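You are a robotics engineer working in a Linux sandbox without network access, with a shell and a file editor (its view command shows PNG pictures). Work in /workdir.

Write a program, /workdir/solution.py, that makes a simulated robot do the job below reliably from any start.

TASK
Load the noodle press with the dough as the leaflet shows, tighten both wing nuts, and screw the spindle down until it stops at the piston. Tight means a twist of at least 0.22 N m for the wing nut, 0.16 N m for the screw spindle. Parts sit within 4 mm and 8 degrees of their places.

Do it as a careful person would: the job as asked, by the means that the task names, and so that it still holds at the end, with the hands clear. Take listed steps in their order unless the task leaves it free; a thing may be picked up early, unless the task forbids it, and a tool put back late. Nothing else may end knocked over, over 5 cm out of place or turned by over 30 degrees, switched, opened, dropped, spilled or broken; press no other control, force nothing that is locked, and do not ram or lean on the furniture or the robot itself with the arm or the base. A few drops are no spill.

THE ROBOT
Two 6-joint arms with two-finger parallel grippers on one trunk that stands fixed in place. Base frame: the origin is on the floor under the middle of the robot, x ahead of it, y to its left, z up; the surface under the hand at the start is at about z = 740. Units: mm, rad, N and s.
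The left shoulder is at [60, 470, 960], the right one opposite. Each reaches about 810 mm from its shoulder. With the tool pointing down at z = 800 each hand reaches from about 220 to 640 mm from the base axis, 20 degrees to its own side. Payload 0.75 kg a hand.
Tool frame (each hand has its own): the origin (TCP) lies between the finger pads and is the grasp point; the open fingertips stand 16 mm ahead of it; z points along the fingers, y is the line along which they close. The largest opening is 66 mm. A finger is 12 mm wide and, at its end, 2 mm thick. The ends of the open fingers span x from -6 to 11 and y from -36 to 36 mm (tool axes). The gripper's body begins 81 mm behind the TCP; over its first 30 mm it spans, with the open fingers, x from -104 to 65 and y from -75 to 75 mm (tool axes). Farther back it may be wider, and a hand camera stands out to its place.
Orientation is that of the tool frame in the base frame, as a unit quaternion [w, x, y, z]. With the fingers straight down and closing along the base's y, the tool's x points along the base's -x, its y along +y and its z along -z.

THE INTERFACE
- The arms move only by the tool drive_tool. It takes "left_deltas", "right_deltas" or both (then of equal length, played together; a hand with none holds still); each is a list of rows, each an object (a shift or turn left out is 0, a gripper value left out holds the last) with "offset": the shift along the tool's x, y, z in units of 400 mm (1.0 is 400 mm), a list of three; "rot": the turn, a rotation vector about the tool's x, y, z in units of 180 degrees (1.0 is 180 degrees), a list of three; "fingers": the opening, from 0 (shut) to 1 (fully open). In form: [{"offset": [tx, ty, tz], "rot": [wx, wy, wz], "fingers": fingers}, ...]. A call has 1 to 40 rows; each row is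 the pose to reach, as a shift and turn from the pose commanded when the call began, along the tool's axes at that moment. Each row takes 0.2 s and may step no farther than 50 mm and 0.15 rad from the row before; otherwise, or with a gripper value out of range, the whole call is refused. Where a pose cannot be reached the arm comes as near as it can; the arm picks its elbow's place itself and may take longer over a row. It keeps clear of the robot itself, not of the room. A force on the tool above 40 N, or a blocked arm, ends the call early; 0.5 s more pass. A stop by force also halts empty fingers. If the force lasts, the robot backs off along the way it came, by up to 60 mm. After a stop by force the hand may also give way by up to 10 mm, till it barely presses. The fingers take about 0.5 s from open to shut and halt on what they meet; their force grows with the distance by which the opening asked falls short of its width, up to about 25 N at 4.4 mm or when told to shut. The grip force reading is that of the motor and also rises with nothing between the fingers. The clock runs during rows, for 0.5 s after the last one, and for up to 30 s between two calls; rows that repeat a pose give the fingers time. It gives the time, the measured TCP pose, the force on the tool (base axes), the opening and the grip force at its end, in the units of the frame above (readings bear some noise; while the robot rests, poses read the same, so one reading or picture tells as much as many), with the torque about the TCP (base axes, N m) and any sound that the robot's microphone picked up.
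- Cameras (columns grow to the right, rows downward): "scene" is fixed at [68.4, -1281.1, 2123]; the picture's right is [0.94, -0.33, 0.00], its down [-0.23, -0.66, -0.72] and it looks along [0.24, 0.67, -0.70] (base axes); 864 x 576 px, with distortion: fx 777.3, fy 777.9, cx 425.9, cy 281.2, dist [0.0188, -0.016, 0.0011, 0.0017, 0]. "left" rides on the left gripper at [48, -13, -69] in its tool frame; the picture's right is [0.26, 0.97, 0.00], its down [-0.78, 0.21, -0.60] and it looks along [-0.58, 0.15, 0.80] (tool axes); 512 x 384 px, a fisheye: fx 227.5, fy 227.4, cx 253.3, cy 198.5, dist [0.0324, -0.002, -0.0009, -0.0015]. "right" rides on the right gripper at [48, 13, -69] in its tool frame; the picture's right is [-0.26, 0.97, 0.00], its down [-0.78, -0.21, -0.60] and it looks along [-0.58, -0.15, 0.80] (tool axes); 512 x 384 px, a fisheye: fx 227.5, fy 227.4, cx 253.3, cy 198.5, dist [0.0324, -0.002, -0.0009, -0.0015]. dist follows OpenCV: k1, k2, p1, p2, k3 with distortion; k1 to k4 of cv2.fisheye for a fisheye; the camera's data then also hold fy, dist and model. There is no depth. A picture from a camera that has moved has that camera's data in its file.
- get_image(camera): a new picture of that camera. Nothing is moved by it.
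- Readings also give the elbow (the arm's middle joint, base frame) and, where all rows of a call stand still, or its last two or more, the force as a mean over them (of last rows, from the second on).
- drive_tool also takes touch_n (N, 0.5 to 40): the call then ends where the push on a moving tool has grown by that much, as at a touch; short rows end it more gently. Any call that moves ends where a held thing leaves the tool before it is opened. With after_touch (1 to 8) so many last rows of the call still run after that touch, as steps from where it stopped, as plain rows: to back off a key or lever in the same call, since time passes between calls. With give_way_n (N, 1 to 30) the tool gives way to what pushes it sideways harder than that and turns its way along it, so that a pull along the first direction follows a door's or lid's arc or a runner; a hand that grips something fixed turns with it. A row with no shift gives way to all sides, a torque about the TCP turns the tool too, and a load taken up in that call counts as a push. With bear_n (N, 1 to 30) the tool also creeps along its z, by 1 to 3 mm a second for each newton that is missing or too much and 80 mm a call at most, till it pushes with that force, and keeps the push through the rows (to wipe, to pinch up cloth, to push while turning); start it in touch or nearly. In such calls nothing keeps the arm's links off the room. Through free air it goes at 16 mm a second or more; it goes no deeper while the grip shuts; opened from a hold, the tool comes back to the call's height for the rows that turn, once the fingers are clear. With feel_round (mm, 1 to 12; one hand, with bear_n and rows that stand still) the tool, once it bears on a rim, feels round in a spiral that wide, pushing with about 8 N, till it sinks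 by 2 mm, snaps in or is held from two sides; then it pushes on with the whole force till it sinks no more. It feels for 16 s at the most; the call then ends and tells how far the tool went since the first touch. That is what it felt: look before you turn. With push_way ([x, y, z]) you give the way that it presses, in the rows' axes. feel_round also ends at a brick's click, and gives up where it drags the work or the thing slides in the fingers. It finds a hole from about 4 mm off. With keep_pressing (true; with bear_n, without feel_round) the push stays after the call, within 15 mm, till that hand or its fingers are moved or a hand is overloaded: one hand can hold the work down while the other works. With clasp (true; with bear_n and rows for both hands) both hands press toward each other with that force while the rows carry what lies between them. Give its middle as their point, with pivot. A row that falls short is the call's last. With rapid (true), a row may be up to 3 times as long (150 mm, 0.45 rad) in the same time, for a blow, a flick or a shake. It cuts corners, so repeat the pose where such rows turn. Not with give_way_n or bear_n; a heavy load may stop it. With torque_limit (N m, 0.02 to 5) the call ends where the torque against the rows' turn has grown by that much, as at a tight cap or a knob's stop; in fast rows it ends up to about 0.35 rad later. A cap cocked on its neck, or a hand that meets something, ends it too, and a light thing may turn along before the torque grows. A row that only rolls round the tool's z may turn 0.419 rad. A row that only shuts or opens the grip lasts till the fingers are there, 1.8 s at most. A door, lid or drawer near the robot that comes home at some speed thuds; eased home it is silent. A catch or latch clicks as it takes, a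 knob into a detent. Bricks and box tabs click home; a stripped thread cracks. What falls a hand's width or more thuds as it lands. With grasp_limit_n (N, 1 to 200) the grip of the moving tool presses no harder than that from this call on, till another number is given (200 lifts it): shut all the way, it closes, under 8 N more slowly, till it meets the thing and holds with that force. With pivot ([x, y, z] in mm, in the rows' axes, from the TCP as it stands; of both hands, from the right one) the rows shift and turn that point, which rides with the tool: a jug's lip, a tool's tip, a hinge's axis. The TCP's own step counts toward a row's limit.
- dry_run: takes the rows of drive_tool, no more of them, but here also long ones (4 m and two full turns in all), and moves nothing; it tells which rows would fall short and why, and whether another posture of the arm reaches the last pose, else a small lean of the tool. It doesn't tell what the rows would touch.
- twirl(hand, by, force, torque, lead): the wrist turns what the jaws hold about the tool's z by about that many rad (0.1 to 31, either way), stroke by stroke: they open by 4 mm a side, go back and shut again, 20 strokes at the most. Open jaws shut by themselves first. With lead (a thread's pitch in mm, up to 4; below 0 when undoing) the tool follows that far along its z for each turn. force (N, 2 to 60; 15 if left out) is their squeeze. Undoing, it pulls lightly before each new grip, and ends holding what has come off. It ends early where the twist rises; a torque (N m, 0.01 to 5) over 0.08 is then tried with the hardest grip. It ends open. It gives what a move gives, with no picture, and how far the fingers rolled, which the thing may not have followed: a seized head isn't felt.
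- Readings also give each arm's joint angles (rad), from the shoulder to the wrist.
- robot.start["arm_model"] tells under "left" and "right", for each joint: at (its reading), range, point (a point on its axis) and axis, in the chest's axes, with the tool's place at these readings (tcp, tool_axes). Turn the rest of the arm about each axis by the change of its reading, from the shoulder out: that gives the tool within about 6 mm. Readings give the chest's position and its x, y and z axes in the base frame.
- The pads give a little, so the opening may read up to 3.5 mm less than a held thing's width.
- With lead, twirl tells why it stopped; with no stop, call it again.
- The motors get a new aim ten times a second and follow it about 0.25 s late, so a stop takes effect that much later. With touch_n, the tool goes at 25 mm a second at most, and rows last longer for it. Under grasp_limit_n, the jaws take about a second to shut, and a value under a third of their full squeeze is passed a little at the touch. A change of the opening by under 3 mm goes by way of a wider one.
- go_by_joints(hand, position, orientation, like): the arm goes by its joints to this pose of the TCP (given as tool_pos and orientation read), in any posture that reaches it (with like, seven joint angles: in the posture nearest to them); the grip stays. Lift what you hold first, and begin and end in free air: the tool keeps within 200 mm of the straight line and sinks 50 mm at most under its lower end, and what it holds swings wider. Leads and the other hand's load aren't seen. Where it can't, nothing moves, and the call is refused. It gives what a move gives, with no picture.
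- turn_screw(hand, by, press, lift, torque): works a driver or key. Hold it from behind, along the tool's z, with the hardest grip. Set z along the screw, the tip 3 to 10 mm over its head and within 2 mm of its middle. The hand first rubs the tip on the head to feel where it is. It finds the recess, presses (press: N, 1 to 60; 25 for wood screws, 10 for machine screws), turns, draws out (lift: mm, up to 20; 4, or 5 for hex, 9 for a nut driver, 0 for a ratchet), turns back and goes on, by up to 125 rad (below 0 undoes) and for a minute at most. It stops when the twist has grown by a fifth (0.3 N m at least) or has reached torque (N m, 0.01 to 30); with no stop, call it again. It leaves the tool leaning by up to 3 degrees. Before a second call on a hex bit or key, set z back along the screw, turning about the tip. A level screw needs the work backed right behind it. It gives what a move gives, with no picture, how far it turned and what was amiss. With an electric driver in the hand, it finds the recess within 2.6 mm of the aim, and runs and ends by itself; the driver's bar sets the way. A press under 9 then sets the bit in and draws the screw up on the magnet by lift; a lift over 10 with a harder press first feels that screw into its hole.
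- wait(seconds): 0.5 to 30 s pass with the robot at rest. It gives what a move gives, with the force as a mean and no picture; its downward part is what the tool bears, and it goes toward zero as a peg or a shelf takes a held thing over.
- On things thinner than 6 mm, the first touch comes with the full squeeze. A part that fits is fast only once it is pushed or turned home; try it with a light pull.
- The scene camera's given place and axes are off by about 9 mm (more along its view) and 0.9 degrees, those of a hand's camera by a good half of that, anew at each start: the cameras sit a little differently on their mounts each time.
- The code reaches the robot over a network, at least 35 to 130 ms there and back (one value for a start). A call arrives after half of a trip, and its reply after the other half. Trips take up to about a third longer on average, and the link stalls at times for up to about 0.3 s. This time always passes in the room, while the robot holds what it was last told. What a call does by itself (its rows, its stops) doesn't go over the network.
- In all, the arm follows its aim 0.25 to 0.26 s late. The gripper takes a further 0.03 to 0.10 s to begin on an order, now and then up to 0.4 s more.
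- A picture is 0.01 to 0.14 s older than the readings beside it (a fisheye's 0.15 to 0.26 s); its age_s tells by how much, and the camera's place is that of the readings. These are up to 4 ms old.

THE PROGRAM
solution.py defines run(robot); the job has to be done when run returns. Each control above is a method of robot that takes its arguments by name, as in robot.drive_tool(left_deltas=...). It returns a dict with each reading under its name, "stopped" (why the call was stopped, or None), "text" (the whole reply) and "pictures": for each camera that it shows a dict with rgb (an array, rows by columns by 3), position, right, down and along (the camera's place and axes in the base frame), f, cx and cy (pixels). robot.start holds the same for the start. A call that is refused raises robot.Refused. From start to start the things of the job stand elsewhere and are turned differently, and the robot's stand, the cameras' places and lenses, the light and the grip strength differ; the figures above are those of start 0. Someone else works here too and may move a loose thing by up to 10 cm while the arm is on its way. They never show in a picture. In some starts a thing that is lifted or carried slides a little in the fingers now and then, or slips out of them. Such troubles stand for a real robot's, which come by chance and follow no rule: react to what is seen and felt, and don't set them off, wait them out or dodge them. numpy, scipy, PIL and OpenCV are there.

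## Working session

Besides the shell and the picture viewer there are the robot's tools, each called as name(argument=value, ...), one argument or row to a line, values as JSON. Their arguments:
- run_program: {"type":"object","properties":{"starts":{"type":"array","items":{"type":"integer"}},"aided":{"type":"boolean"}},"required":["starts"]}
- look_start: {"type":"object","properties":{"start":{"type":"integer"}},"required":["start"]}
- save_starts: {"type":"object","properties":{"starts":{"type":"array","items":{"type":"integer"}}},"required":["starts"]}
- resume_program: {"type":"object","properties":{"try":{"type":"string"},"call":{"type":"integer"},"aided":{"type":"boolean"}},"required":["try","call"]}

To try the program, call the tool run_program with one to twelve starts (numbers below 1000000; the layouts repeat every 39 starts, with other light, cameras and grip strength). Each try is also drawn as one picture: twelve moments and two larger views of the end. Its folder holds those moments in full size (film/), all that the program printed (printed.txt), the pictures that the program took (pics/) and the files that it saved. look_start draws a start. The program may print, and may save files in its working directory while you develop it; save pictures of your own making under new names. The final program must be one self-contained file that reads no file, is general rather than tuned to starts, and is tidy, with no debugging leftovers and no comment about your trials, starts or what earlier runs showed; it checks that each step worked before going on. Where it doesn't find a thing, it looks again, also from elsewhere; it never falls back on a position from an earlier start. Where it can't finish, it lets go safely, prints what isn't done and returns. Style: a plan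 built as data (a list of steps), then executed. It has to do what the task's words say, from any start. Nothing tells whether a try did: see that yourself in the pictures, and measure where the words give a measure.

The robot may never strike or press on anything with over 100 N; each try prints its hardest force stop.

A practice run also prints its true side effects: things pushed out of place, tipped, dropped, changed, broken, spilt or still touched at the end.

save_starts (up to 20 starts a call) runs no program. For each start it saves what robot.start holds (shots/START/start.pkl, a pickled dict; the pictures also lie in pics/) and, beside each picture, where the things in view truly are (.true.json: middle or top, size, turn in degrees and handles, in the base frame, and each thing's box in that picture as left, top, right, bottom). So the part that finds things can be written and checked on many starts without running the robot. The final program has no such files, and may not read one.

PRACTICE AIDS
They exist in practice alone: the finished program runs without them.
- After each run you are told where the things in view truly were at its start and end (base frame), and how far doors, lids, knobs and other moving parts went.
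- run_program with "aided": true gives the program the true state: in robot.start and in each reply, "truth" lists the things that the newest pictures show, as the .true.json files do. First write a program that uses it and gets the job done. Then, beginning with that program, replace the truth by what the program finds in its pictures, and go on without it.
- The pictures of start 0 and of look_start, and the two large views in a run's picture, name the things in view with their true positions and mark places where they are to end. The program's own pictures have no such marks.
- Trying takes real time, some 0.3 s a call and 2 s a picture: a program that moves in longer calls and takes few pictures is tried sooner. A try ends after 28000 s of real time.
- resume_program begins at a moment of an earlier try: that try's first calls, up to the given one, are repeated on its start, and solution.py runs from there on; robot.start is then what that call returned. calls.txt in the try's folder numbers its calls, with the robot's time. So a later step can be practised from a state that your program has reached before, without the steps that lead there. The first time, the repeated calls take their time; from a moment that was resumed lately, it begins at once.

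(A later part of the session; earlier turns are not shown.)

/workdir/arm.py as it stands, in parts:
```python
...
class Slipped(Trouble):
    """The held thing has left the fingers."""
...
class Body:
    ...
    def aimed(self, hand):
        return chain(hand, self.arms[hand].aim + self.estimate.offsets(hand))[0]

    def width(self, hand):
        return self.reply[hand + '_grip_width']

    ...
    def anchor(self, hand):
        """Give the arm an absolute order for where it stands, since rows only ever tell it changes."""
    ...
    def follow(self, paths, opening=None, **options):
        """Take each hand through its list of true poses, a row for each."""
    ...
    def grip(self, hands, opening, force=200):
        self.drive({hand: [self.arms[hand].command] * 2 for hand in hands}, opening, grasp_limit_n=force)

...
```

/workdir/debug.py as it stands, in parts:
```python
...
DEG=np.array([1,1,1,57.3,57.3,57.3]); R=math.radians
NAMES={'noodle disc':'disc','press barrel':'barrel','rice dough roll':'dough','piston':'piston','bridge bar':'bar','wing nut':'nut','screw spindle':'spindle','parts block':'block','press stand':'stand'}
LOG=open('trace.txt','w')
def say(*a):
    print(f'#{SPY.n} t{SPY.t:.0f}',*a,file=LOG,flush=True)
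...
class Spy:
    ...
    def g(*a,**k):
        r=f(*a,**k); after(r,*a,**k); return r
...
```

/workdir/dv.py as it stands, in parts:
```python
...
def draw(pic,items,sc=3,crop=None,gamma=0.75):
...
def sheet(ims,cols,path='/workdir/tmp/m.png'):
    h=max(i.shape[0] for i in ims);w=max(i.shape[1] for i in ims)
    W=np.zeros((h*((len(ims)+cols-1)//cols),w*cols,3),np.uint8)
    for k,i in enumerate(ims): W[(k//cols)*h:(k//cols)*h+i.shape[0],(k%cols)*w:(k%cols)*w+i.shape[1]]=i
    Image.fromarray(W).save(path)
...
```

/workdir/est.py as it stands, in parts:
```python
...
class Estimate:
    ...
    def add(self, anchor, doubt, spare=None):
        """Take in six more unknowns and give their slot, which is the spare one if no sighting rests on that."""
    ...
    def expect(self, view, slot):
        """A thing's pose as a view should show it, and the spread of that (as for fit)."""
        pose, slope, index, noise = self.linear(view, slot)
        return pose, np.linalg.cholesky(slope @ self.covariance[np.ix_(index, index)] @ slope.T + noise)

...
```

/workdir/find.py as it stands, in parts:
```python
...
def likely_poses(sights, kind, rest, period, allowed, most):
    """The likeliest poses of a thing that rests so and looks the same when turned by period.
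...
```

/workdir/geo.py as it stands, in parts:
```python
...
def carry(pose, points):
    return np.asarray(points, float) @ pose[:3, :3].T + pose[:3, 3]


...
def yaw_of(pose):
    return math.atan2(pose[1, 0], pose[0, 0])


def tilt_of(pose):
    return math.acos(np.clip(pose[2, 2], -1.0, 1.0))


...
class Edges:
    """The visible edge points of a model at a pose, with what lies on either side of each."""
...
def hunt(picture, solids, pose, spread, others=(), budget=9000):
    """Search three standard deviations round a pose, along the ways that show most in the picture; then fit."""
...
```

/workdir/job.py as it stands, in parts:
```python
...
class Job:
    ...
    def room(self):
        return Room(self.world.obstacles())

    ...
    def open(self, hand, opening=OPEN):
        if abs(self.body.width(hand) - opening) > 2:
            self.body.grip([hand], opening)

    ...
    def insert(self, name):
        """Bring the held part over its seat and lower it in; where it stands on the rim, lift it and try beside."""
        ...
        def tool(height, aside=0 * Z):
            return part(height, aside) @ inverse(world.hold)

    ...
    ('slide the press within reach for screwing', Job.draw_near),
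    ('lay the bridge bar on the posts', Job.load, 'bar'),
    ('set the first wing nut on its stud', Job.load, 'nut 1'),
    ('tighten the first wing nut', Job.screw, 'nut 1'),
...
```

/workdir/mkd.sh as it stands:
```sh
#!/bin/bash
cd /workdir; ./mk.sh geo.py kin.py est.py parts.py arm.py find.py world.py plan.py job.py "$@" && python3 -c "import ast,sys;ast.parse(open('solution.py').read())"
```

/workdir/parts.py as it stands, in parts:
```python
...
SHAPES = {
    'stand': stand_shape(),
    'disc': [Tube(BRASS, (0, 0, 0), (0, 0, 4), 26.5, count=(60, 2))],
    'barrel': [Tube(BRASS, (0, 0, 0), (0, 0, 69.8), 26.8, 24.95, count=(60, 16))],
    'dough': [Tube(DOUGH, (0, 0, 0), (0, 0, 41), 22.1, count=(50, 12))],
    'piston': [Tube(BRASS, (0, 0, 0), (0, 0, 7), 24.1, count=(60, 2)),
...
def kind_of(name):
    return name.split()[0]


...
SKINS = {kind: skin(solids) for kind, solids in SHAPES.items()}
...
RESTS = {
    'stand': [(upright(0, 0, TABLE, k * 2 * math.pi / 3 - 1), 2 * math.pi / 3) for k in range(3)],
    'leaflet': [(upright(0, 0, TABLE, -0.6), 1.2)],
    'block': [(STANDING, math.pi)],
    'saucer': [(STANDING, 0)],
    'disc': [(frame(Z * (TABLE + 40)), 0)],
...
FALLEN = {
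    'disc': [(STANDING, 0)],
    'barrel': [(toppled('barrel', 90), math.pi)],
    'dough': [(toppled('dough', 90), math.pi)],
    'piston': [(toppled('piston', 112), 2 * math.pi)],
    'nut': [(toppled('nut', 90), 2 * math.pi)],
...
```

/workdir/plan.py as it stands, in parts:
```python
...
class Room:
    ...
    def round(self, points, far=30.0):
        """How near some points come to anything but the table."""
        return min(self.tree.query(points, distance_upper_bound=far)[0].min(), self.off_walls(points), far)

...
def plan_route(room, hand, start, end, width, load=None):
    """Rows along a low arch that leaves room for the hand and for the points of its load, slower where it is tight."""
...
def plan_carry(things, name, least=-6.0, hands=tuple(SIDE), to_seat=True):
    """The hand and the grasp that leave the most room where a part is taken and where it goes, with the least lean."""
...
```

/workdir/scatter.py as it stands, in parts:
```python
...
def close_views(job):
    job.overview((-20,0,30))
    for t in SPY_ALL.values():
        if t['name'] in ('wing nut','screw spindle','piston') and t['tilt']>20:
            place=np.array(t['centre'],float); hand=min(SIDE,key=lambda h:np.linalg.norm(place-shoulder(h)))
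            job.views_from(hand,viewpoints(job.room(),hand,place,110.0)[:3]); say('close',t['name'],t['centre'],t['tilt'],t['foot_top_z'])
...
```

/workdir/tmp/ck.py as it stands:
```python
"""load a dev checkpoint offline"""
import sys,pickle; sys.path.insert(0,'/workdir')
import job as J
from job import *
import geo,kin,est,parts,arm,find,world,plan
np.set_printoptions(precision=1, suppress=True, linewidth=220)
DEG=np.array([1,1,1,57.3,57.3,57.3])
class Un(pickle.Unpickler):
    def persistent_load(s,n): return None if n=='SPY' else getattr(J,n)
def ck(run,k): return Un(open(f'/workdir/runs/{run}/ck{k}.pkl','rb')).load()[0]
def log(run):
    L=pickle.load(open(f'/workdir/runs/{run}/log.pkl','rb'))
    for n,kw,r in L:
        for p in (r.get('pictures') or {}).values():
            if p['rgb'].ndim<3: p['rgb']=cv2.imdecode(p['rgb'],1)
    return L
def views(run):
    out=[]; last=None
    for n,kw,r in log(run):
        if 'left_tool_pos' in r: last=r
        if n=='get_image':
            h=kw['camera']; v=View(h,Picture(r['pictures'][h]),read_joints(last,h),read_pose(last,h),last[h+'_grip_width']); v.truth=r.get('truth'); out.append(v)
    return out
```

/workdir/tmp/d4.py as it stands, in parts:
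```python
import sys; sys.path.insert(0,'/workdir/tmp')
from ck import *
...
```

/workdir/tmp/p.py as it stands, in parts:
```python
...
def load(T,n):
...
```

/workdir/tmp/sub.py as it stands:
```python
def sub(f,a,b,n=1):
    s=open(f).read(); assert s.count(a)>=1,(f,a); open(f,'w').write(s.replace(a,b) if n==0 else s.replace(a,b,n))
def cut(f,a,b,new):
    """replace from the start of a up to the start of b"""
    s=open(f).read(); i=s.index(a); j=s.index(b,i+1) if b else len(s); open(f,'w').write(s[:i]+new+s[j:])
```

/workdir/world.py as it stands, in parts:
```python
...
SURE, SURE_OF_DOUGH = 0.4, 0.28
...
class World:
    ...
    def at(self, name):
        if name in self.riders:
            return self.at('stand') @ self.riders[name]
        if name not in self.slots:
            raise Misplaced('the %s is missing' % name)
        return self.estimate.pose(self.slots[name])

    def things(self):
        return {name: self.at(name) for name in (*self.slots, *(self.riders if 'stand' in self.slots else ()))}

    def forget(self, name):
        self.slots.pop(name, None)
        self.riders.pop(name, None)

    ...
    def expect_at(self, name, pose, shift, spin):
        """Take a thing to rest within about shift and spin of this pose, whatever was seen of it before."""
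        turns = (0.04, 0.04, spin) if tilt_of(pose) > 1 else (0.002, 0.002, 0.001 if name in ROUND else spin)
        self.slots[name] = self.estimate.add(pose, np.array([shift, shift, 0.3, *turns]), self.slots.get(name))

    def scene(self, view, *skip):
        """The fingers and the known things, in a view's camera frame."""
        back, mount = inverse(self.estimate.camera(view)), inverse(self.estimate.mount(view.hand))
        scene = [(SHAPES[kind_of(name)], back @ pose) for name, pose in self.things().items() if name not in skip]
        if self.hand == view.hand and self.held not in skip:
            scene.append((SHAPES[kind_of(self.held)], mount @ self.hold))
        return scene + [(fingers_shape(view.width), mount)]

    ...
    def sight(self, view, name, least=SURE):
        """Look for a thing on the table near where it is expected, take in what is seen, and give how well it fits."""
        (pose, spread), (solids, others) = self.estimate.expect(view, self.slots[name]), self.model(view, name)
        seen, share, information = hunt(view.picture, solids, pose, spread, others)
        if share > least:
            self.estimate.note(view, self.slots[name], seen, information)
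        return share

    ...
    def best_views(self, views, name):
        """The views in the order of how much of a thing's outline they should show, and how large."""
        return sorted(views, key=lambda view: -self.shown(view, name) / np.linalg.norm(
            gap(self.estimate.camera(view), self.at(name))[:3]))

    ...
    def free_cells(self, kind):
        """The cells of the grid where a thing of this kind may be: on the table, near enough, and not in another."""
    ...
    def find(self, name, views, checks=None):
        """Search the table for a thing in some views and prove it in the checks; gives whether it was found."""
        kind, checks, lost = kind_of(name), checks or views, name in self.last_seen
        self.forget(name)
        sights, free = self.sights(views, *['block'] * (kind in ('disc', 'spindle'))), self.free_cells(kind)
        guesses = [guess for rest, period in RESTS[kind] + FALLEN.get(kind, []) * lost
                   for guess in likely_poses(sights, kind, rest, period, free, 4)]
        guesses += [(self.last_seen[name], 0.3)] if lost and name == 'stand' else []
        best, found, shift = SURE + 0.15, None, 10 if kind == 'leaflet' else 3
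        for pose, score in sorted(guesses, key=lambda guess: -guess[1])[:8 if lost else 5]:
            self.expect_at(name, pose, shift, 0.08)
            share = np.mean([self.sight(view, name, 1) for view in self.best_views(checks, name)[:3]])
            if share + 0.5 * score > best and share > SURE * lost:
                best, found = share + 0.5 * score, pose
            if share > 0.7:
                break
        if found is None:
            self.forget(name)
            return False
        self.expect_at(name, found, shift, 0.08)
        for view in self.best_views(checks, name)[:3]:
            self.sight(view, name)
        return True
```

```bash
cd /workdir && cat > tmp/fall.py <<'E'
import sys,time; sys.path.insert(0,'/workdir/tmp')
from ck import *
NAMES={'noodle disc':'disc','press barrel':'barrel','rice dough roll':'dough','piston':'piston','bridge bar':'bar','wing nut':'nut','screw spindle':'spindle'}
for s in sys.argv[1:]:
    run=f'037_start{s}'; V=views(run); j,k,n,pics=Un(open(f'/workdir/runs/{run}/ck9.pkl','rb')).load(); w=j.world; w.grip=None
    O=V[pics:pics+12]; T={}
    for v in V[pics:]:
        for t in v.truth or []:
            if t['name'] in NAMES: T[(NAMES[t['name']],round(t['centre'][0]/20),round(t['centre'][1]/20))]=t
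    print('==',s,[(k[0],t['centre'],t['tilt'],t['yaw']) for k,t in T.items()])
    for name in [n for n in w.last_seen if n not in w.things()]:
        t0=time.time(); ok=w.find(name,O)
        if ok:
            P=w.at(name); c=carry(P,SKINS[kind_of(name)]); sh=[round(w.sight(v,name,1),2) for v in w.best_views(V[pics:],name)[:5]]
            p=plan_carry(w.things(),name); q=plan_carry(w.things(),name,to_seat=False)
            def d(p): return 'NONE' if p.hand is None else f"{p.hand[0]}{p.merit:.0f}/{math.degrees(math.atan2(p.grasp[0,2],-p.grasp[2,2])):.0f}"
            print('  ',name,(c.min(0)+c.max(0))/2,f'tilt {tilt_of(P)*57.3:.0f}',sh,d(p),d(q),f'{time.time()-t0:.0f}s')
        else: print('  ',name,'not found',f'{time.time()-t0:.0f}s')
E
(python3 tmp/fall.py 40 44 > tmp/pa.txt 2>&1 & python3 tmp/fall.py 73 76 > tmp/pb.txt 2>&1; wait); cat tmp/pa.txt tmp/pb.txt
```

```text
== 40 [('disc', [512.0, 416.0, 742.0], 0, 23.0), ('barrel', [346.0, 193.0, 767.0], 90, -61.0), ('dough', [396.0, 539.0, 762.0], 90, 180.0), ('piston', [369.0, -258.0, 757.0], 112, -132.0), ('bar', [508.0, -220.0, 750.0], 0, 95.0), ('nut', [391.0, -398.0, 749.0], 90, 31.0), ('nut', [459.0, -304.0, 749.0], 90, -55.0), ('spindle', [516.0, 575.0, 748.0], 87, -151.0)]
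   nut 1 [ 458.4 -302.3  750. ] tilt 90 [0.66, 0.43, 0.72, 0.5, 0.57] r5/0 r6/0 3s
   nut 2 [ 387.3 -396.5  749.9] tilt 90 [0.36, 0.21, 0.26, 0.35, 0.38] r6/-0 r6/-0 5s
Traceback (most recent call last):
  File "/workdir/tmp/fall.py", line 15, in <module>
    p=plan_carry(w.things(),name); q=plan_carry(w.things(),name,to_seat=False)
  File "/workdir/plan.py", line 213, in plan_carry
    merit, yaw = plan_put(room, things, name, hand, grip, inverse(grasp)) if to_seat else (AMPLE, 0.0)
                 ~~~~~~~~^^^^^^^^^^^^^^^^^^^^^^^^^^^^^^^^^^^^^^^^^^^^^^^^
  File "/workdir/plan.py", line 185, in plan_put
    return max((room.merit(hand, [seat_pose(things, name, height, yaw) @ inverse(hold) for height in heights],
  File "/workdir/plan.py", line 185, in <genexpr>
    return max((room.merit(hand, [seat_pose(things, name, height, yaw) @ inverse(hold) for height in heights],
                                  ~~~~~~~~~^^^^^^^^^^^^^^^^^^^^^^^^^^^
  File "/workdir/plan.py", line 177, in seat_pose
    x, y, _ = carry(inverse(stand), things[seat.on][:3, 3])
                                    ~~~~~~^^^^^^^^^
KeyError: 'barrel'
== 73 [('disc', [403.0, 531.0, 742.0], 0, -83.0), ('barrel', [157.0, 327.0, 35.0], 180, 43.0), ('dough', [-601.0, 603.0, 22.0], 90, 151.0), ('piston', [355.0, -291.0, 22.0], 0, 116.0), ('bar', [624.0, -190.0, 750.0], 0, -121.0), ('nut', [350.0, -397.0, 749.0], 90, -157.0), ('nut', [527.0, -404.0, 749.0], 90, 81.0), ('spindle', [517.0, 539.0, 748.0], 87, 30.0)]
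   nut 1 [ 519.  -404.7  749.9] tilt 89 [0.32, 0.33, 0.42, 0.4, 0.42] r2/0 r5/0 2s
   nut 2 [ 337.3 -398.1  749.9] tilt 90 [0.23, 0.45, 0.32, 0.3, 0.38] r6/-0 r6/-0 4s
Traceback (most recent call last):
  File "/workdir/tmp/fall.py", line 15, in <module>
    p=plan_carry(w.things(),name); q=plan_carry(w.things(),name,to_seat=False)
  File "/workdir/plan.py", line 213, in plan_carry
    merit, yaw = plan_put(room, things, name, hand, grip, inverse(grasp)) if to_seat else (AMPLE, 0.0)
                 ~~~~~~~~^^^^^^^^^^^^^^^^^^^^^^^^^^^^^^^^^^^^^^^^^^^^^^^^
  File "/workdir/plan.py", line 185, in plan_put
    return max((room.merit(hand, [seat_pose(things, name, height, yaw) @ inverse(hold) for height in heights],
  File "/workdir/plan.py", line 185, in <genexpr>
    return max((room.merit(hand, [seat_pose(things, name, height, yaw) @ inverse(hold) for height in heights],
                                  ~~~~~~~~~^^^^^^^^^^^^^^^^^^^^^^^^^^^
  File "/workdir/plan.py", line 177, in seat_pose
    x, y, _ = carry(inverse(stand), things[seat.on][:3, 3])
                                    ~~~~~~^^^^^^^^^
KeyError: 'barrel'
```

```bash
cd /workdir && sed -i "s/p=plan_carry(w.things(),name); q=/TT={'barrel':w.at('stand')@frame(Z*87),**w.things()}; TT['bar']=w.at('stand')@upright(0,0,181,1.57); p=plan_carry(TT,name); q=/" tmp/fall.py && (python3 tmp/fall.py 40 44 > tmp/pa.txt 2>&1 & python3 tmp/fall.py 73 76 > tmp/pb.txt 2>&1; wait); cat tmp/pa.txt tmp/pb.txt
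```

```text
== 40 [('disc', [512.0, 416.0, 742.0], 0, 23.0), ('barrel', [346.0, 193.0, 767.0], 90, -61.0), ('dough', [396.0, 539.0, 762.0], 90, 180.0), ('piston', [369.0, -258.0, 757.0], 112, -132.0), ('bar', [508.0, -220.0, 750.0], 0, 95.0), ('nut', [391.0, -398.0, 749.0], 90, 31.0), ('nut', [459.0, -304.0, 749.0], 90, -55.0), ('spindle', [516.0, 575.0, 748.0], 87, -151.0)]
   nut 1 [ 458.4 -302.3  750. ] tilt 90 [0.66, 0.43, 0.72, 0.5, 0.57] r5/0 r6/0 5s
   nut 2 [ 387.3 -396.5  749.9] tilt 90 [0.36, 0.21, 0.26, 0.35, 0.38] r6/-0 r6/-0 4s
Traceback (most recent call last):
  File "/workdir/tmp/fall.py", line 15, in <module>
    TT={'barrel':w.at('stand')@frame(Z*87),**w.things()}; TT['bar']=w.at('stand')@upright(0,0,181,1.57); p=plan_carry(TT,name); q=plan_carry(w.things(),name,to_seat=False)
                                                                                                                                  ~~~~~~~~~~^^^^^^^^^^^^^^^^^^^^^^^^^^^^^^^
  File "/workdir/plan.py", line 214, in plan_carry
    roll = joints_for(hand, seat_pose(things, name, SEATS[name].entry, yaw) @ grasp)[5]
                            ~~~~~~~~~^^^^^^^^^^^^^^^^^^^^^^^^^^^^^^^^^^^^^^
  File "/workdir/plan.py", line 177, in seat_pose
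    x, y, _ = carry(inverse(stand), things[seat.on][:3, 3])
                                    ~~~~~~^^^^^^^^^
KeyError: 'barrel'
== 73 [('disc', [403.0, 531.0, 742.0], 0, -83.0), ('barrel', [157.0, 327.0, 35.0], 180, 43.0), ('dough', [-601.0, 603.0, 22.0], 90, 151.0), ('piston', [355.0, -291.0, 22.0], 0, 116.0), ('bar', [624.0, -190.0, 750.0], 0, -121.0), ('nut', [350.0, -397.0, 749.0], 90, -157.0), ('nut', [527.0, -404.0, 749.0], 90, 81.0), ('spindle', [517.0, 539.0, 748.0], 87, 30.0)]
   nut 1 [ 519.  -404.7  749.9] tilt 89 [0.32, 0.33, 0.42, 0.4, 0.42] r2/0 r5/0 2s
   nut 2 [ 337.3 -398.1  749.9] tilt 90 [0.23, 0.45, 0.32, 0.3, 0.38] r6/-0 r6/-0 4s
Traceback (most recent call last):
  File "/workdir/tmp/fall.py", line 15, in <module>
    TT={'barrel':w.at('stand')@frame(Z*87),**w.things()}; TT['bar']=w.at('stand')@upright(0,0,181,1.57); p=plan_carry(TT,name); q=plan_carry(w.things(),name,to_seat=False)
                                                                                                                                  ~~~~~~~~~~^^^^^^^^^^^^^^^^^^^^^^^^^^^^^^^
  File "/workdir/plan.py", line 214, in plan_carry
    roll = joints_for(hand, seat_pose(things, name, SEATS[name].entry, yaw) @ grasp)[5]
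                            ~~~~~~~~~^^^^^^^^^^^^^^^^^^^^^^^^^^^^^^^^^^^^^^
  File "/workdir/plan.py", line 177, in seat_pose
    x, y, _ = carry(inverse(stand), things[seat.on][:3, 3])
                                    ~~~~~~^^^^^^^^^
KeyError: 'barrel'
```

```bash
cd /workdir && python3 - <<'E'
import sys; sys.path.insert(0,'tmp')
from sub import sub
sub('plan.py',"SEATS[name].entry, yaw) @ grasp)[5]\n","SEATS[name].entry, yaw) @ grasp)[5] if to_seat else 0.0\n")
E
(python3 tmp/fall.py 40 44 > tmp/pa.txt 2>&1 & python3 tmp/fall.py 73 76 > tmp/pb.txt 2>&1; wait); cat tmp/pa.txt tmp/pb.txt
```

```text
== 40 [('disc', [512.0, 416.0, 742.0], 0, 23.0), ('barrel', [346.0, 193.0, 767.0], 90, -61.0), ('dough', [396.0, 539.0, 762.0], 90, 180.0), ('piston', [369.0, -258.0, 757.0], 112, -132.0), ('bar', [508.0, -220.0, 750.0], 0, 95.0), ('nut', [391.0, -398.0, 749.0], 90, 31.0), ('nut', [459.0, -304.0, 749.0], 90, -55.0), ('spindle', [516.0, 575.0, 748.0], 87, -151.0)]
   nut 1 [ 458.4 -302.3  750. ] tilt 90 [0.66, 0.43, 0.72, 0.5, 0.57] r5/0 r6/0 3s
   nut 2 [ 387.3 -396.5  749.9] tilt 90 [0.36, 0.21, 0.26, 0.35, 0.38] r6/-0 r6/-0 4s
   piston [ 361.1 -260.5  763.7] tilt 112 [0.79, 0.85, 0.86, 0.74, 0.94] r-4/-63 r4/77 3s
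   dough [398.5 538.8 760.5] tilt 0 [0.39, 0.35, 0.41, 0.58, 0.73] l9/-21 l12/0 3s
   disc [513.6 412.7 742. ] tilt 0 [0.85, 0.97, 0.86, 0.97, 0.93] l-1/-42 l8/0 2s
   spindle [498.1 580.5 749.7] tilt 87 [0.69, 0.6, 0.75, 0.69, 0.68] l6/-0 l6/-0 3s
   barrel [346.2 192.9 766.4] tilt 91 [0.84, 0.9, 0.81, 0.83, 0.88] l-2/-42 l7/-49 3s
Traceback (most recent call last):
  File "/workdir/tmp/fall.py", line 5, in <module>
    run=f'037_start{s}'; V=views(run); j,k,n,pics=Un(open(f'/workdir/runs/{run}/ck9.pkl','rb')).load(); w=j.world; w.grip=None
                                                     ~~~~^^^^^^^^^^^^^^^^^^^^^^^^^^^^^^^^^^^^^
FileNotFoundError: [Errno 2] No such file or directory: '/workdir/runs/037_start44/ck9.pkl'
== 73 [('disc', [403.0, 531.0, 742.0], 0, -83.0), ('barrel', [157.0, 327.0, 35.0], 180, 43.0), ('dough', [-601.0, 603.0, 22.0], 90, 151.0), ('piston', [355.0, -291.0, 22.0], 0, 116.0), ('bar', [624.0, -190.0, 750.0], 0, -121.0), ('nut', [350.0, -397.0, 749.0], 90, -157.0), ('nut', [527.0, -404.0, 749.0], 90, 81.0), ('spindle', [517.0, 539.0, 748.0], 87, 30.0)]
   nut 1 [ 519.  -404.7  749.9] tilt 89 [0.32, 0.33, 0.42, 0.4, 0.42] r2/0 r5/0 2s
   nut 2 [ 337.3 -398.1  749.9] tilt 90 [0.23, 0.45, 0.32, 0.3, 0.38] r6/-0 r6/-0 3s
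   piston [394.4 522.4 763.1] tilt 114 [0.21, 0.22, 0.41, 0.54, 0.51] l-4/-63 l6/-63 4s
   dough not found 3s
   disc not found 2s
   spindle [494.1 543.3 751.4] tilt 85 [0.68, 0.68, 0.73, 0.69, 0.7] l7/-0 l7/-0 6s
   barrel not found 4s
== 76 [('disc', [348.0, 536.0, 742.0], 0, -81.0), ('barrel', [353.0, 253.0, 767.0], 90, -59.0), ('dough', [469.0, 550.0, 762.0], 90, -179.0), ('piston', [372.0, -259.0, 756.0], 111, 175.0), ('bar', [581.0, -198.0, 750.0], 0, 61.0), ('nut', [642.0, -491.0, 752.0], 0, -174.0), ('nut', [390.0, -404.0, 749.0], 90, 35.0), ('spindle', [423.0, 691.0, 748.0], 87, -147.0)]
   nut 1 [ 631.9 -493.6  751.9] tilt 0 [0.65, 0.83, 0.66, 0.65, 0.55] NONE r11/0 2s
   nut 2 [ 382.3 -403.7  749.9] tilt 90 [0.5, 0.28, 0.26, 0.32, 0.45] r8/-0 r8/-0 3s
   piston [ 363.5 -262.6  763.8] tilt 111 [0.75, 0.83, 0.84, 0.92, 0.92] r-4/-63 r5/70 2s
   dough [479.3 544.9 760.5] tilt 0 [0.32, 0.46, 0.82, 0.49, 0.84] l10/-7 l12/0 2s
   disc [356.6 534.7 742. ] tilt 0 [0.91, 0.54, 0.97, 0.94, 0.96] l-1/-42 l8/0 2s
   spindle not found 4s
   barrel [358.  251.9 767.3] tilt 89 [0.89, 0.83, 0.91, 0.91, 0.84] l2/-28 l9/-28 3s
```

```bash
cd /workdir && for f in runs/03[2-7]_*/trace.txt; do if grep -q "left the tool" $f; then echo "== $f"; grep -B6 -A1 "left the tool" $f | cut -c1-190 | tail -9; fi; done; ls runs | grep -E "^03[2-6]" | wc -l
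```

```text
== runs/032_start8/trace.txt
#405 t719   rider nut 2 p85 0.53 d [-0.2  0.3  1.6  2.   6.   5.3] [ -0.2 -57.7 199.3] tilt 6.3 TRUE [310.0, -112.0] z197.0 yaw168.0 tilt0
#407 t723   grip [(17.5, 12.3)] F [[1.7, 3.0, -0.6]]
#408 t727   roll 3.24 stop False T [-0.04, -0.03, 0.15] F [2.9, 3.7, -0.6] miss [-0.4  0.8  1.8] w 17.6
#412 t734   grip [(17.7, 12.8)] F [[2.2, 4.0, 0.3]]
#413 t737   roll 3.15 stop False T [-0.03, 0.23, 0.04] F [0.0, 3.4, 4.0] miss [-9.5  3.4  2.3] w 2.8
#417 t745   grip [(17.5, 12.3)] F [[1.3, 2.6, 0.2]]
#418 t747 STOPPED stopped in row 5 (right hand): the held thing left the tool; the commanded pose is now the measured one
#420 t749 RECOVER stopped in row 5 (right hand): the held thing left the tool; the commanded pose is now the measured one
#423 t754   sight stand p86 0.67 [310.7 -56.7] -4.9 d [ 1.7 -0.4] 
== runs/033_start0/trace.txt
#252 t483   sight stand p70 0.82 [390.9 -84.5] 13.9 d [-0.5 -0.3] 
#253 t486   alight hop10 [ 0.   0.8  1.3  0.2 -0.2  0.2] F [6.7, 5.4, 2.0]
#254 t486   held nut 2 p71 0.61 0.7 0.68 MOVED d [ 0.4  0.8 -2.  -0.4 -0.7  0.9]  tilt 1.0 TRUE [411.0, -137.0] z217.0 yaw74.0 tilt0
#254 t486   sight stand p71 0.75 [391.1 -85. ] 13.9 d [ 0.2 -0.5] 
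#255 t488   alight hop15 [ 0.   0.4  4.1  0.1 -0.   0.2] F [2.6, 1.1, 11.4]
#257 t492   alight hop15 [-1.1  0.3  8.   0.2 -0.2  0.1] F [0.8, 1.2, 12.4]
#258 t493 STOPPED stopped in row 2 (right hand): the held thing left the tool; the commanded pose is now the measured one
#260 t496 RECOVER stopped in row 2 (right hand): the held thing left the tool; the commanded pose is now the measured one
#261 t496   sight stand p72 0.82 [390.4 -85.7] 13.3 d [-0.7 -0.7] 
== runs/034_start65/trace.txt
#65 t127  plan dough left merit 9.7 lean -14 side 0 yaw 80
#67 t131   sight dough p26 0.92 [652.3 268.5] 135.0 d [-4.9  1.5] TRUE [651.0, 265.0] z0.0 yaw178.0 tilt0
#68 t134   alight hop30 [-0.5  1.8 -0.7  0.3  0.2  0.2] F [-3.7, 1.4, 2.2]
#69 t134   sight dough p27 0.76 [652.7 268.4] 135.0 d [ 0.4 -0.2] TRUE [651.0, 265.0] z0.0 yaw178.0 tilt0
#70 t136   grip [(43.4, 12.8)] F [[-3.5, 0.7, 0.8]]
#72 t138   held dough p28 0.67 0.64 0.69  d [-0.7 -0.2 -0.1  0.1  0.3  0.1]  tilt 0.6 TRUE [640.0, 256.0] z-6.0 yaw173.0 tilt29
#73 t139 STOPPED stopped in row 2 (left hand): the held thing left the tool; the commanded pose is now the measured one
#75 t141 RECOVER stopped in row 2 (left hand): the held thing left the tool; the commanded pose is now the measured one
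#83 t158   sight dough p31 0.93 [658.8 272.5] -0.0 d [-1.2  0.5] TRUE [656.0, 270.0] z0.0 yaw176.0 tilt0
== runs/035_start64/trace.txt
#364 t661  plan spindle left merit 6.6 lean -56 side 0 yaw 130
#369 t672   sight spindle p81 0.64 [537.2 164.9] 176.0 d [-0.9  0.3] TRUE [539.0, 165.0] z0.0 yaw-4.0 tilt0
#370 t676   alight hop30 [-0.1  1.4 -1.4  0.2  0.1  0.2] F [-2.5, 3.6, 3.4]
#371 t676   sight spindle p82 0.55 [537.3 164.9] 176.0 d [ 0.2 -0. ] TRUE [539.0, 165.0] z0.0 yaw-4.0 tilt0
#372 t677   grip [(18.1, 21.6)] F [[-2.4, 2.3, 2.0]]
#374 t679   held spindle p83 0.04 0.25 0.61 MOVED d [-30.    0.5 -16.9  -1.5 -20.1   0.5]  tilt 19.8 TRUE [537.0, 164.0] z-4.0 yaw-4.0 tilt5
#375 t680 STOPPED stopped in row 1 (left hand): the held thing left the tool; the commanded pose is now the measured one
#377 t682 RECOVER stopped in row 1 (left hand): the held thing left the tool; the commanded pose is now the measured one
#385 t699   sight spindle p86 0.65 [533.8 162.7] -5.0 d [-10.2   2.7] TRUE [537.0, 164.0] z-4.0 yaw-4.0 tilt5
== runs/035_start68/trace.txt
#33 t52 STEP 2 lay the disc in the ring
#33 t52  plan disc left merit 3.2 lean -49 side 0 yaw -180
#36 t83   sight disc p15 0.95 [606.2 296.2] 90.0 d [-0.6  1.2] TRUE [605.0, 294.0] z40.0 yaw75.0 tilt0
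#37 t86   alight hop30 [ 0.5  0.8  0.4 -0.1  0.1  0.3] F [-8.4, 0.3, 2.9]
#38 t86   sight disc p16 0.82 [605.9 296.6] 90.0 d [-0.3  0.4] TRUE [605.0, 294.0] z40.0 yaw75.0 tilt0
#39 t88   grip [(51.8, 32.8)] F [[-9.8, -0.9, 2.5]]
#40 t90 STOPPED stopped in row 5 (left hand): the held thing left the tool; the commanded pose is now the measured one
#42 t92 RECOVER stopped in row 5 (left hand): the held thing left the tool; the commanded pose is now the measured one
#50 t109   sight disc p19 0.96 [607.8 295.4] 0.0 d [-0.2 -0.6] TRUE [607.0, 294.0] z40.0 yaw74.0 tilt0
== runs/036_start70/trace.txt
#51 t111  plan barrel left merit 9.7 lean -14 side 0 yaw 110
#56 t125   sight barrel p21 0.82 [544.  174.9] 120.0 d [-1.2 -0.2] TRUE [542.0, 176.0] z0.0 yaw-4.0 tilt0
#57 t128   alight hop30 [ 0.5 -0.5  1.2  0.  -0.  -0.2] F [1.3, -0.4, 2.6]
#58 t128   sight barrel p22 0.68 [543.9 174.9] 120.0 d [-0.1  0. ] TRUE [542.0, 176.0] z0.0 yaw-4.0 tilt0
#59 t129   grip [(53.5, 33.1)] F [[-0.1, -1.1, 4.5]]
#61 t131   held barrel p23 0.69 0.68 0.68  d [-0.3  0.2 -0.2 -0.2 -0.5 -0.1]  tilt 1.4 TRUE [540.0, 178.0] z29.0 yaw-4.0 tilt1
#62 t134 STOPPED stopped in row 10 (left hand): the held thing left the tool; the commanded pose is now the measured one
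#63 t135 RECOVER stopped in row 10 (left hand): the held thing left the tool; the commanded pose is now the measured one
#71 t153  find barrel False
== runs/036_start71/trace.txt
#33 t51  plan disc left merit 3.5 lean -49 side 0 yaw -180
#36 t86   sight disc p15 0.95 [651.2 326.1] 105.0 d [1.  1.2] TRUE [644.0, 332.0] z40.0 yaw60.0 tilt0
#37 t89   alight hop30 [ 1.1  0.1  1.1 -0.  -0.3 -0.2] F [-6.9, -0.9, 1.6]
#38 t89   sight disc p16 0.86 [650.3 326.1] 105.0 d [-0.9 -0. ] TRUE [644.0, 332.0] z40.0 yaw60.0 tilt0
#39 t90   grip [(51.3, 33.1)] F [[-3.9, -0.2, 3.1]]
#41 t92   held disc p17 0.88  d [-0.  -0.4  0.1  0.   0.1 -0. ]  tilt 0.2 TRUE [647.0, 334.0] z75.0 yaw61.0 tilt0
#43 t103 STOPPED stopped in row 6 (left hand): the held thing left the tool; the commanded pose is now the measured one
#45 t106 RECOVER stopped in row 6 (left hand): the held thing left the tool; the commanded pose is now the measured one
#46 t106   sight stand p18 0.60 [522.  115.4] -0.9 d [0.5 0.1] 
== runs/037_start44/trace.txt
#123 t267   sight barrel p39 0.80 [343.3  62.6] -15.0 d [-0.7  1.3] TRUE [341.0, 63.0] z0.0 yaw-8.0 tilt0
#124 t270   alight hop30 [-0.1 -0.   1.  -0.1 -0.2 -0.5] F [0.8, -0.8, 1.9]
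#125 t270   sight barrel p40 0.74 [343.3  62.9] -15.0 d [0.  0.3] TRUE [341.0, 63.0] z0.0 yaw-8.0 tilt0
#126 t272   grip [(52.9, 29.0)] F [[-1.9, 2.9, 4.4]]
#128 t273   held barrel p41 0.68 0.67 0.67  d [-0.3 -0.  -0.   0.1 -0.3  0. ]  tilt 0.1 TRUE [340.0, 65.0] z31.0 yaw-8.0 tilt0
#129 t278 STOPPED stopped in row 19 (left hand): the held thing left the tool; the commanded pose is now the measured one
#129 t278 TEXT heard: thud, thud
#131 t280 RECOVER stopped in row 19 (left hand): the held thing left the tool; the commanded pose is now the measured one
#139 t296  find barrel False
36
```

```bash
cd /workdir && for f in runs/03[2-6]_*/trace.txt; do n=$(grep -c "held.*MOVED" $f); echo -n "$(basename $(dirname $f)):$n:$(grep -c STEP $f) "; done; echo; grep -h "held.*MOVED" runs/03[56]_*/trace.txt | cut -c1-150 | awk '{print}' | head -70
```

```text
032_start0:0:10 032_start21:0:8 032_start35:0:8 032_start8:0:11 033_start0:3:14 033_start21:1:15 033_start35:6:13 033_start8:1:14 034_start42:5:15 034_start48:1:15 034_start51:3:15 034_start52:4:15 034_start64:4:15 034_start65:11:15 034_start66:1:2 034_start68:4:13 035_start40:5:16 035_start41:2:16 035_start44:1:16 035_start45:4:16 035_start64:7:16 035_start65:4:15 035_start66:1:3 035_start68:0:16 036_start55:1:3 036_start56:5:16 036_start66:1:3 036_start69:3:14 036_start70:0:4 036_start71:0:3 036_start72:4:16 036_start73:2:16 036_start74:9:16 036_start75:0:3 036_start76:3:16 036_start77:4:16 
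#77 t148   held dough p31 0.54 0.68 0.64 MOVED d [ 3.8  0.1 -1.7  0.1  3.  -0.5]  tilt 3.6 TRUE [471.0, 20.0] z190.0 yaw-58.0 tilt1
#79 t150   held dough p32 0.44 0.57 0.47 MOVED d [-0.7 -0.  -0.2 -0.1 -1.4 -0.2]  tilt 1.6 TRUE [470.0, 20.0] z162.0 yaw-58.0 tilt3
#81 t152   held dough p33 0.52 0.6 0.68 MOVED d [ 0.5 -0.5  0.3  1.   1.  -0.2]  tilt 1.3 TRUE [470.0, 18.0] z149.0 yaw-59.0 tilt2
#154 t272   held nut 1 p57 0.62 0.69 0.7 MOVED d [-0.6 -0.1  1.6  0.1 -0.8 -0.4]  tilt 0.6 TRUE [372.0, -21.0] z232.0 yaw89.0 tilt0
#257 t460   held nut 2 p71 0.54 0.61 0.44 MOVED d [-0.4 -0.  -2.  -0.   0.2 -0.2]  tilt 0.4 TRUE [540.0, -338.0] z37.0 yaw48.0 tilt0
#104 t199   held piston p39 0.51 0.58 0.62 MOVED d [ 0.7  0.2 -2.8 -0.3 -1.4  0.3]  tilt 1.8 TRUE [521.0, 19.0] z162.0 yaw122.0 tilt0
#156 t295   held nut 1 p56 0.6 0.66 0.67 MOVED d [-1.1 -0.1  0.7  0.5 -1.6 -0. ]  tilt 1.0 TRUE [380.0, -43.0] z241.0 yaw-63.0 tilt1
#80 t152   held dough p31 0.46 0.66 0.71 MOVED d [ 0.   0.3  3.3 -0.1 -0.   0. ]  tilt 0.3 TRUE [472.0, 21.0] z177.0 yaw21.0 tilt0
#83 t164   held dough p31 0.65 0.74 0.75 MOVED d [-0.4  0.2 -1.  -0.2 -0.6  0.2]  tilt 0.6 TRUE [472.0, 21.0] z182.0 yaw112.0 tilt0
#107 t207   held piston p40 0.71 0.84 MOVED d [-1.  -0.4  1.5  0.2 -0.6 -0. ]  tilt 0.6 TRUE [471.0, 19.0] z151.0 yaw18.0 tilt0
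#157 t287   held nut 1 p56 0.62 0.57 0.73 MOVED d [-1.8 -0.1  4.7 -0.  -0.8 -0.6]  tilt 0.7 TRUE [378.0, -20.0] z230.0 yaw134.0 tilt0
#382 t707   held spindle p84 0.16 0.59 0.62 MOVED d [ 1.1  0.2  0.7 -3.2  0.6  4.3]  tilt 0.3 TRUE [385.0, -74.0] z224.0 yaw-40.0 tilt1
#84 t169   held dough p31 0.27 0.7 0.73 MOVED d [-3.7  0.1  0.5  0.2 -2.7 -0.9]  tilt 2.6 TRUE [519.0, -31.0] z177.0 yaw20.0 tilt1
#86 t172   held dough p32 0.46 0.56 0.67 MOVED d [-0.7  2.2 -1.  -1.9 -2.5 -3.5]  tilt 4.1 TRUE [521.0, -31.0] z164.0 yaw21.0 tilt2
#88 t174   held dough p33 0.46 0.6 0.59 MOVED d [-0.6  0.5 -2.2 -0.  -3.1 -1.3]  tilt 3.3 TRUE [522.0, -31.0] z147.0 yaw21.0 tilt6
#110 t209   held piston p41 0.79 0.89 MOVED d [-1.4  0.   1.6  0.  -0.5  0.3]  tilt 0.6 TRUE [520.0, -30.0] z147.0 yaw36.0 tilt0
#374 t679   held spindle p83 0.04 0.25 0.61 MOVED d [-30.    0.5 -16.9  -1.5 -20.1   0.5]  tilt 19.8 TRUE [537.0, 164.0] z-4.0 yaw-4.0 tilt5
#393 t713   held spindle p89 0.54 0.71 0.7 MOVED d [ 1.9 -2.2  3.4  1.6  2.7  1.3]  tilt 3.5 TRUE [536.0, 163.0] z31.0 yaw-4.0 tilt5
#398 t721   held spindle p91 0.61 0.71 0.71 MOVED d [ 0.2 -0.1  2.2  0.4  0.9 -0.1]  tilt 0.6 TRUE [414.0, -130.0] z204.0 yaw-40.0 tilt1
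#77 t143   held dough p31 0.6 0.74 0.74 MOVED d [ 2.1 -0.2 -1.5  0.5  2.  -0.3]  tilt 1.7 TRUE [471.0, 121.0] z183.0 yaw124.0 tilt0
#81 t148   held dough p33 0.6 0.76 0.75 MOVED d [ 1.  -0.4 -0.1  0.5  1.5 -0.2]  tilt 2.0 TRUE [471.0, 120.0] z149.0 yaw123.0 tilt1
#270 t485   held nut 2 p74 0.41 0.54 0.4 MOVED d [ 0.8 -0.4  3.  -0.4  0.5 -0.4]  tilt 0.4 TRUE [370.0, -139.0] z227.0 yaw62.0 tilt1
#391 t710   held spindle p93 0.53 0.59 0.61 MOVED d [ 0.6  0.4  2.3 -1.5  0.9  1.7]  tilt 1.2 TRUE [394.0, -41.0] z237.0 yaw140.0 tilt2
#43 t97   held disc p18 0.08 0.16 0.67 MOVED d [-4.   0.3  5.3 -3.2  0.2  7.5]  tilt 7.8 TRUE [520.0, -80.0] z117.0 yaw140.0 tilt8
#46 t94   held disc p19 0.6 0.69 0.63 MOVED d [-0.1  0.   0.1  0.2  0.7 -0.5]  tilt 1.1 TRUE [467.0, -80.0] z110.0 yaw106.0 tilt0
#87 t163   held dough p34 0.72 0.82 MOVED d [-0.6  0.4 -2.1 -0.3 -0.6  0.2]  tilt 0.5 TRUE [422.0, 401.0] z34.0 yaw7.0 tilt0
#115 t205   held piston p44 0.52 0.58 0.76 MOVED d [ 0.1 -2.9 -2.1  4.  -2.   0.7]  tilt 4.6 TRUE [417.0, 19.0] z146.0 yaw-154.0 tilt5
#167 t300   held nut 1 p60 0.42 0.64 0.57 MOVED d [-1.  -0.9  3.7 -3.5  4.2  5. ]  tilt 5.0 TRUE [342.0, -149.0] z34.0 yaw-87.0 tilt5
#171 t306   held nut 1 p62 0.58 0.6 0.75 MOVED d [ 0.6  1.5 -2.8 -2.  -3.2 -8. ]  tilt 6.6 TRUE [340.0, -1.0] z218.0 yaw-85.0 tilt7
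#270 t491   held nut 2 p73 0.45 0.53 0.64 MOVED d [-0.8  0.2  0.3 -5.2 -1.4 -0.1]  tilt 5.5 TRUE [357.0, -209.0] z36.0 yaw18.0 tilt6
#44 t97   held disc p18 0.16 0.49 0.7 MOVED d [-3.1 -0.   2.1 -2.6  0.5  5.2]  tilt 5.7 TRUE [516.0, -80.0] z118.0 yaw141.0 tilt6
#76 t146   held dough p30 0.65 0.74 0.6 MOVED d [-0.3  0.4 -1.3 -0.  -0.3  0.1]  tilt 0.5 TRUE [297.0, 496.0] z34.0 yaw-12.0 tilt0
#82 t157   held dough p33 0.51 0.63 0.65 MOVED d [ 3.2  0.3  0.5 -0.9  5.2  1.2]  tilt 4.9 TRUE [470.0, 70.0] z148.0 yaw-17.0 tilt1
#398 t749   held spindle p85 0.64 0.73 0.72 MOVED d [ 2.4  0.6  0.7  0.2  2.  -0.3]  tilt 2.2 TRUE [346.0, -67.0] z197.0 yaw-39.0 tilt2
#101 t192   held piston p39 0.6 0.68 0.67 MOVED d [ 1.  -0.2 -2.5  0.2 -0.4  0.2]  tilt 0.9 TRUE [520.0, 20.0] z162.0 yaw157.0 tilt0
#267 t509   held nut 2 p69 0.41 0.6 0.55 MOVED d [ 0.3 -0.5  0.6 -0.5 -1.7  5.1]  tilt 1.7 TRUE [332.0, -219.0] z33.0 yaw24.0 tilt5
#276 t523   held nut 2 p73 0.43 0.5 0.5 MOVED d [ 1.4  0.   1.6 -0.9  5.4  0.4]  tilt 5.6 TRUE [407.0, -155.0] z203.0 yaw-102.0 tilt4
#398 t743   held spindle p86 0.59 0.73 0.71 MOVED d [-2.3 -0.9  0.1  0.6 -1.8  0.8]  tilt 1.2 TRUE [393.0, -100.0] z194.0 yaw-77.0 tilt1
#385 t687   held spindle p81 0.62 0.72 0.72 MOVED d [ 0.2 -1.  -0.2  0.3 -1.1  0.8]  tilt 1.6 TRUE [618.0, 283.0] z33.0 yaw6.0 tilt1
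#392 t699   held spindle p84 0.62 0.69 0.7 MOVED d [ 0.2  0.5  1.9 -0.2  0.5 -0.2]  tilt 0.9 TRUE [401.0, -109.0] z193.0 yaw-43.0 tilt1
#76 t142   held dough p30 0.78 0.86 MOVED d [ 2.   0.3  2.2  1.   3.3 -0.6]  tilt 3.1 TRUE [397.0, 213.0] z36.0 yaw-165.0 tilt0
#78 t147   held dough p31 0.4 0.7 0.73 MOVED d [-0.7 -0.3 -1.6 -0.4 -1.7  1.9]  tilt 2.3 TRUE [570.0, 24.0] z184.0 yaw-86.0 tilt4
#80 t149   held dough p32 0.57 0.77 0.74 MOVED d [-1.  -0.5 -2.5  0.4 -3.2  0.4]  tilt 3.6 TRUE [569.0, 22.0] z161.0 yaw-86.0 tilt2
#82 t151   held dough p33 0.65 0.73 0.73 MOVED d [ 0.7 -0.   0.1 -0.1  1.8  0.1]  tilt 1.8 TRUE [569.0, 20.0] z149.0 yaw-86.0 tilt2
#100 t183   held piston p39 0.7 0.82 MOVED d [-0.  -0.3 -1.1  0.4 -0.6  0.7]  tilt 1.4 TRUE [569.0, 22.0] z177.0 yaw22.0 tilt1
#162 t290   held nut 1 p59 0.56 0.68 0.69 MOVED d [-1.3  0.2  2.1 -1.  -1.7 -0.3]  tilt 1.6 TRUE [432.0, -80.0] z202.0 yaw-62.0 tilt0
#279 t514   held nut 2 p69 0.49 0.57 0.56 MOVED d [-1.5  0.1  0.4  0.2 -4.  -0.9]  tilt 3.9 TRUE [564.0, -349.0] z36.0 yaw109.0 tilt0
#283 t520   held nut 2 p71 0.47 0.56 0.48 MOVED d [ 0.5 -0.1  0.4  0.1  4.6  0.1]  tilt 3.8 TRUE [426.0, -193.0] z218.0 yaw57.0 tilt4
#396 t720   held spindle p82 0.65 0.73 0.73 MOVED d [-1.2  0.2 -3.7 -0.1 -1.6 -0. ]  tilt 1.7 TRUE [676.0, 261.0] z34.0 yaw29.0 tilt1
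#82 t160   held dough p31 0.4 0.61 0.6 MOVED d [ 1.8 -0.  -4.8 -0.1  2.5  1. ]  tilt 3.0 TRUE [468.0, 72.0] z184.0 yaw-78.0 tilt0
#105 t198   held piston p39 0.68 0.76 0.59 MOVED d [ 2.7 -0.5 -3.6 -0.5  0.8  0.9]  tilt 0.7 TRUE [469.0, 70.0] z162.0 yaw11.0 tilt1
#107 t200   held piston p40 0.65 0.75 0.6 MOVED d [-2.6  0.7  2.5 -0.1 -1.6 -0.1]  tilt 2.1 TRUE [470.0, 71.0] z144.0 yaw10.0 tilt1
#95 t200   held dough p34 0.74 0.86 MOVED d [ 0.9  0.1  1.  -0.1 -0.3  0.1]  tilt 0.5 TRUE [523.0, 426.0] z36.0 yaw-31.0 tilt0
#97 t205   held dough p35 0.6 0.74 0.73 MOVED d [-0.2  0.4 -2.1 -0.1 -1.  -1.1]  tilt 1.6 TRUE [519.0, -30.0] z182.0 yaw9.0 tilt0
#181 t350   held nut 1 p62 0.64 0.72 0.73 MOVED d [-0.4  0.1  1.1 -0.4  1.  -0.1]  tilt 1.2 TRUE [419.0, -70.0] z204.0 yaw119.0 tilt0
#425 t816   held spindle p87 0.68 0.76 0.76 MOVED d [-1.4 -0.4 -2.1 -0.  -1.5  0.6]  tilt 1.5 TRUE [641.0, 154.0] z32.0 yaw-5.0 tilt0
```

```bash
cd /workdir && python3 - <<'E'
import sys; sys.path.insert(0,'tmp')
from sub import sub
sub('world.py',"""            share = np.mean([self.sight(view, name, 1) for view in self.best_views(checks, name)[:3]])
            if share + 0.5 * score > best and share > SURE * lost:
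                best, found = share + 0.5 * score, pose
            if share > 0.7:
                break""","""            share = np.mean([self.sight(view, name, 1) for view in self.best_views(checks, name)[:5 if lost else 3]])
            if share + 0.5 * score > best and share > SURE * lost:
                best, found = share + 0.5 * score, pose
            if share > (0.85 if lost else 0.7):
                break""")
E
cat > drop.py <<'E'


# ---------------------------------------------------------------- practice only: let parts fall on their way
import random
_route=Job.route; DROPPED=set()
def route_(s,hand,end):
    w,b=s.world,s.body; cfg=json.load(open('/workdir/cfg.json'))
    if w.hand==hand and w.held in cfg.get('drop',[]) and w.held not in DROPPED:
        DROPPED.add(w.held); rnd=random.Random(int(b.reply['left_tool_pos'][0]*10)+len(DROPPED))
        if b.arms[hand].adrift: b.anchor(hand)
        rows=plan_route(s.room(),hand,b.aimed(hand),end,b.width(hand),carry(w.hold,SKINS[kind_of(w.held)]))
        k=max(1,int(len(rows)*rnd.uniform(*cfg.get('frac',[0.05,0.9])))); width=b.width(hand)
        b.follow({hand:rows[:k]}); b.follow({hand:rows[k:k+2] or rows[-1:]},min(width+14,66))
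        say('DROP',w.held,k,len(rows),(b.tool(hand)@w.hold)[:3,3]); print('drop',w.held,k,len(rows),(b.tool(hand)@w.hold)[:3,3])
        b.grip([hand],0); raise Slipped('dropped on purpose')
    return _route(s,hand,end)
Job.route=route_
E
python3 tmp/fall.py 40 76 | grep -v nut; ./mkd.sh debug.py drop.py; echo '{"last":4,"drop":["barrel","dough"],"frac":[0.05,0.6]}' > cfg.json
```

```text
   piston [ 361.1 -260.5  763.7] tilt 112 [0.79, 0.85, 0.86, 0.74, 0.94] r-4/-63 r4/77 4s
   dough [398.5 538.8 760.5] tilt 0 [0.39, 0.35, 0.41, 0.58, 0.73] l9/-21 l12/0 4s
   disc [513.6 412.7 742. ] tilt 0 [0.85, 0.97, 0.86, 0.97, 0.93] l-1/-42 l8/0 2s
   spindle [498.1 580.5 749.7] tilt 87 [0.69, 0.6, 0.75, 0.69, 0.68] l6/-0 l6/-0 5s
   barrel [346.2 192.9 766.4] tilt 91 [0.84, 0.9, 0.81, 0.83, 0.88] l-2/-42 l7/-49 3s
   piston [ 363.5 -262.6  763.8] tilt 111 [0.75, 0.83, 0.84, 0.92, 0.92] r-4/-63 r5/70 4s
   dough [479.3 544.9 760.5] tilt 0 [0.32, 0.46, 0.82, 0.49, 0.84] l10/-7 l12/0 4s
   disc [356.6 534.7 742. ] tilt 0 [0.91, 0.54, 0.97, 0.94, 0.96] l-1/-42 l8/0 2s
   spindle not found 5s
   barrel [358.  251.9 767.3] tilt 89 [0.89, 0.83, 0.91, 0.91, 0.84] l2/-28 l9/-28 3s
```

```bash
cd /workdir && cat > tmp/fall2.py <<'E'
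import sys,time; sys.path.insert(0,'/workdir/tmp')
from ck import *
from dv import draw,sheet
s,name=sys.argv[1:3]
run=f'037_start{s}'; V=views(run); j,k,n,pics=Un(open(f'/workdir/runs/{run}/ck9.pkl','rb')).load(); w=j.world; w.grip=None
O=V[pics:pics+12]; kind=kind_of(name); w.forget(name)
sights,free=w.sights(O),w.free_cells(kind)
G=[g for rest,period in RESTS[kind]+FALLEN[kind] for g in likely_poses(sights,kind,rest,period,free,4)]
ims=[]
for pose,score in sorted(G,key=lambda g:-g[1])[:8]:
    w.expect_at(name,pose,3,0.08); B=w.best_views(O,name)[:5]
    print(pose[:3,3],round(tilt_of(pose)*57.3),round(yaw_of(pose)*57.3),round(float(score),2),[round(w.sight(v,name,1),2) for v in B])
    if len(ims)<6:
      for v in B[:3]:
        p,sp=j.estimate.expect(v,w.slots[name]); seen,_,_=hunt(v.picture,SHAPES[kind],p,sp,w.scene(v,name)); px=Edges(v.picture,SHAPES[kind],seen,w.scene(v,name)).pixels
        c=px.mean(0); ims.append(draw(v.picture,[(px,(255,0,0))],4,(c[0]-40,c[1]-40,c[0]+40,c[1]+40)))
sheet(ims,3)
E
python3 tmp/fall2.py 40 dough
```

```text
[382.79 551.14 761.95] 90 57 0.62 [0.41, 0.49, 0.51, 0.63, 0.5]
[396. 536. 740.] 0 0 0.61 [0.43, 0.58, 0.73, 0.72, 0.73]
[400. 560. 740.] 0 0 0.41 [0.26, 0.56, 0.78, 0.3, 0.46]
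[730.2  -61.99 761.95] 90 29 0.4 [0.46, 0.36, 0.51, 0.68, 0.0]
[740. -80. 740.] 0 0 0.39 [0.25, 0.26, 0.42, 0.43, 0.0]
[375.56 517.56 761.95] 90 86 0.38 [0.67, 0.56, 0.59, 0.69, 0.62]
[400.   584.5  761.95] 90 0 0.35 [0.42, 0.95, 0.95, 0.43, 0.39]
[680. -80. 740.] 0 0 0.35 [0.17, 0.2, 0.27, 0.0, 0.0]
```

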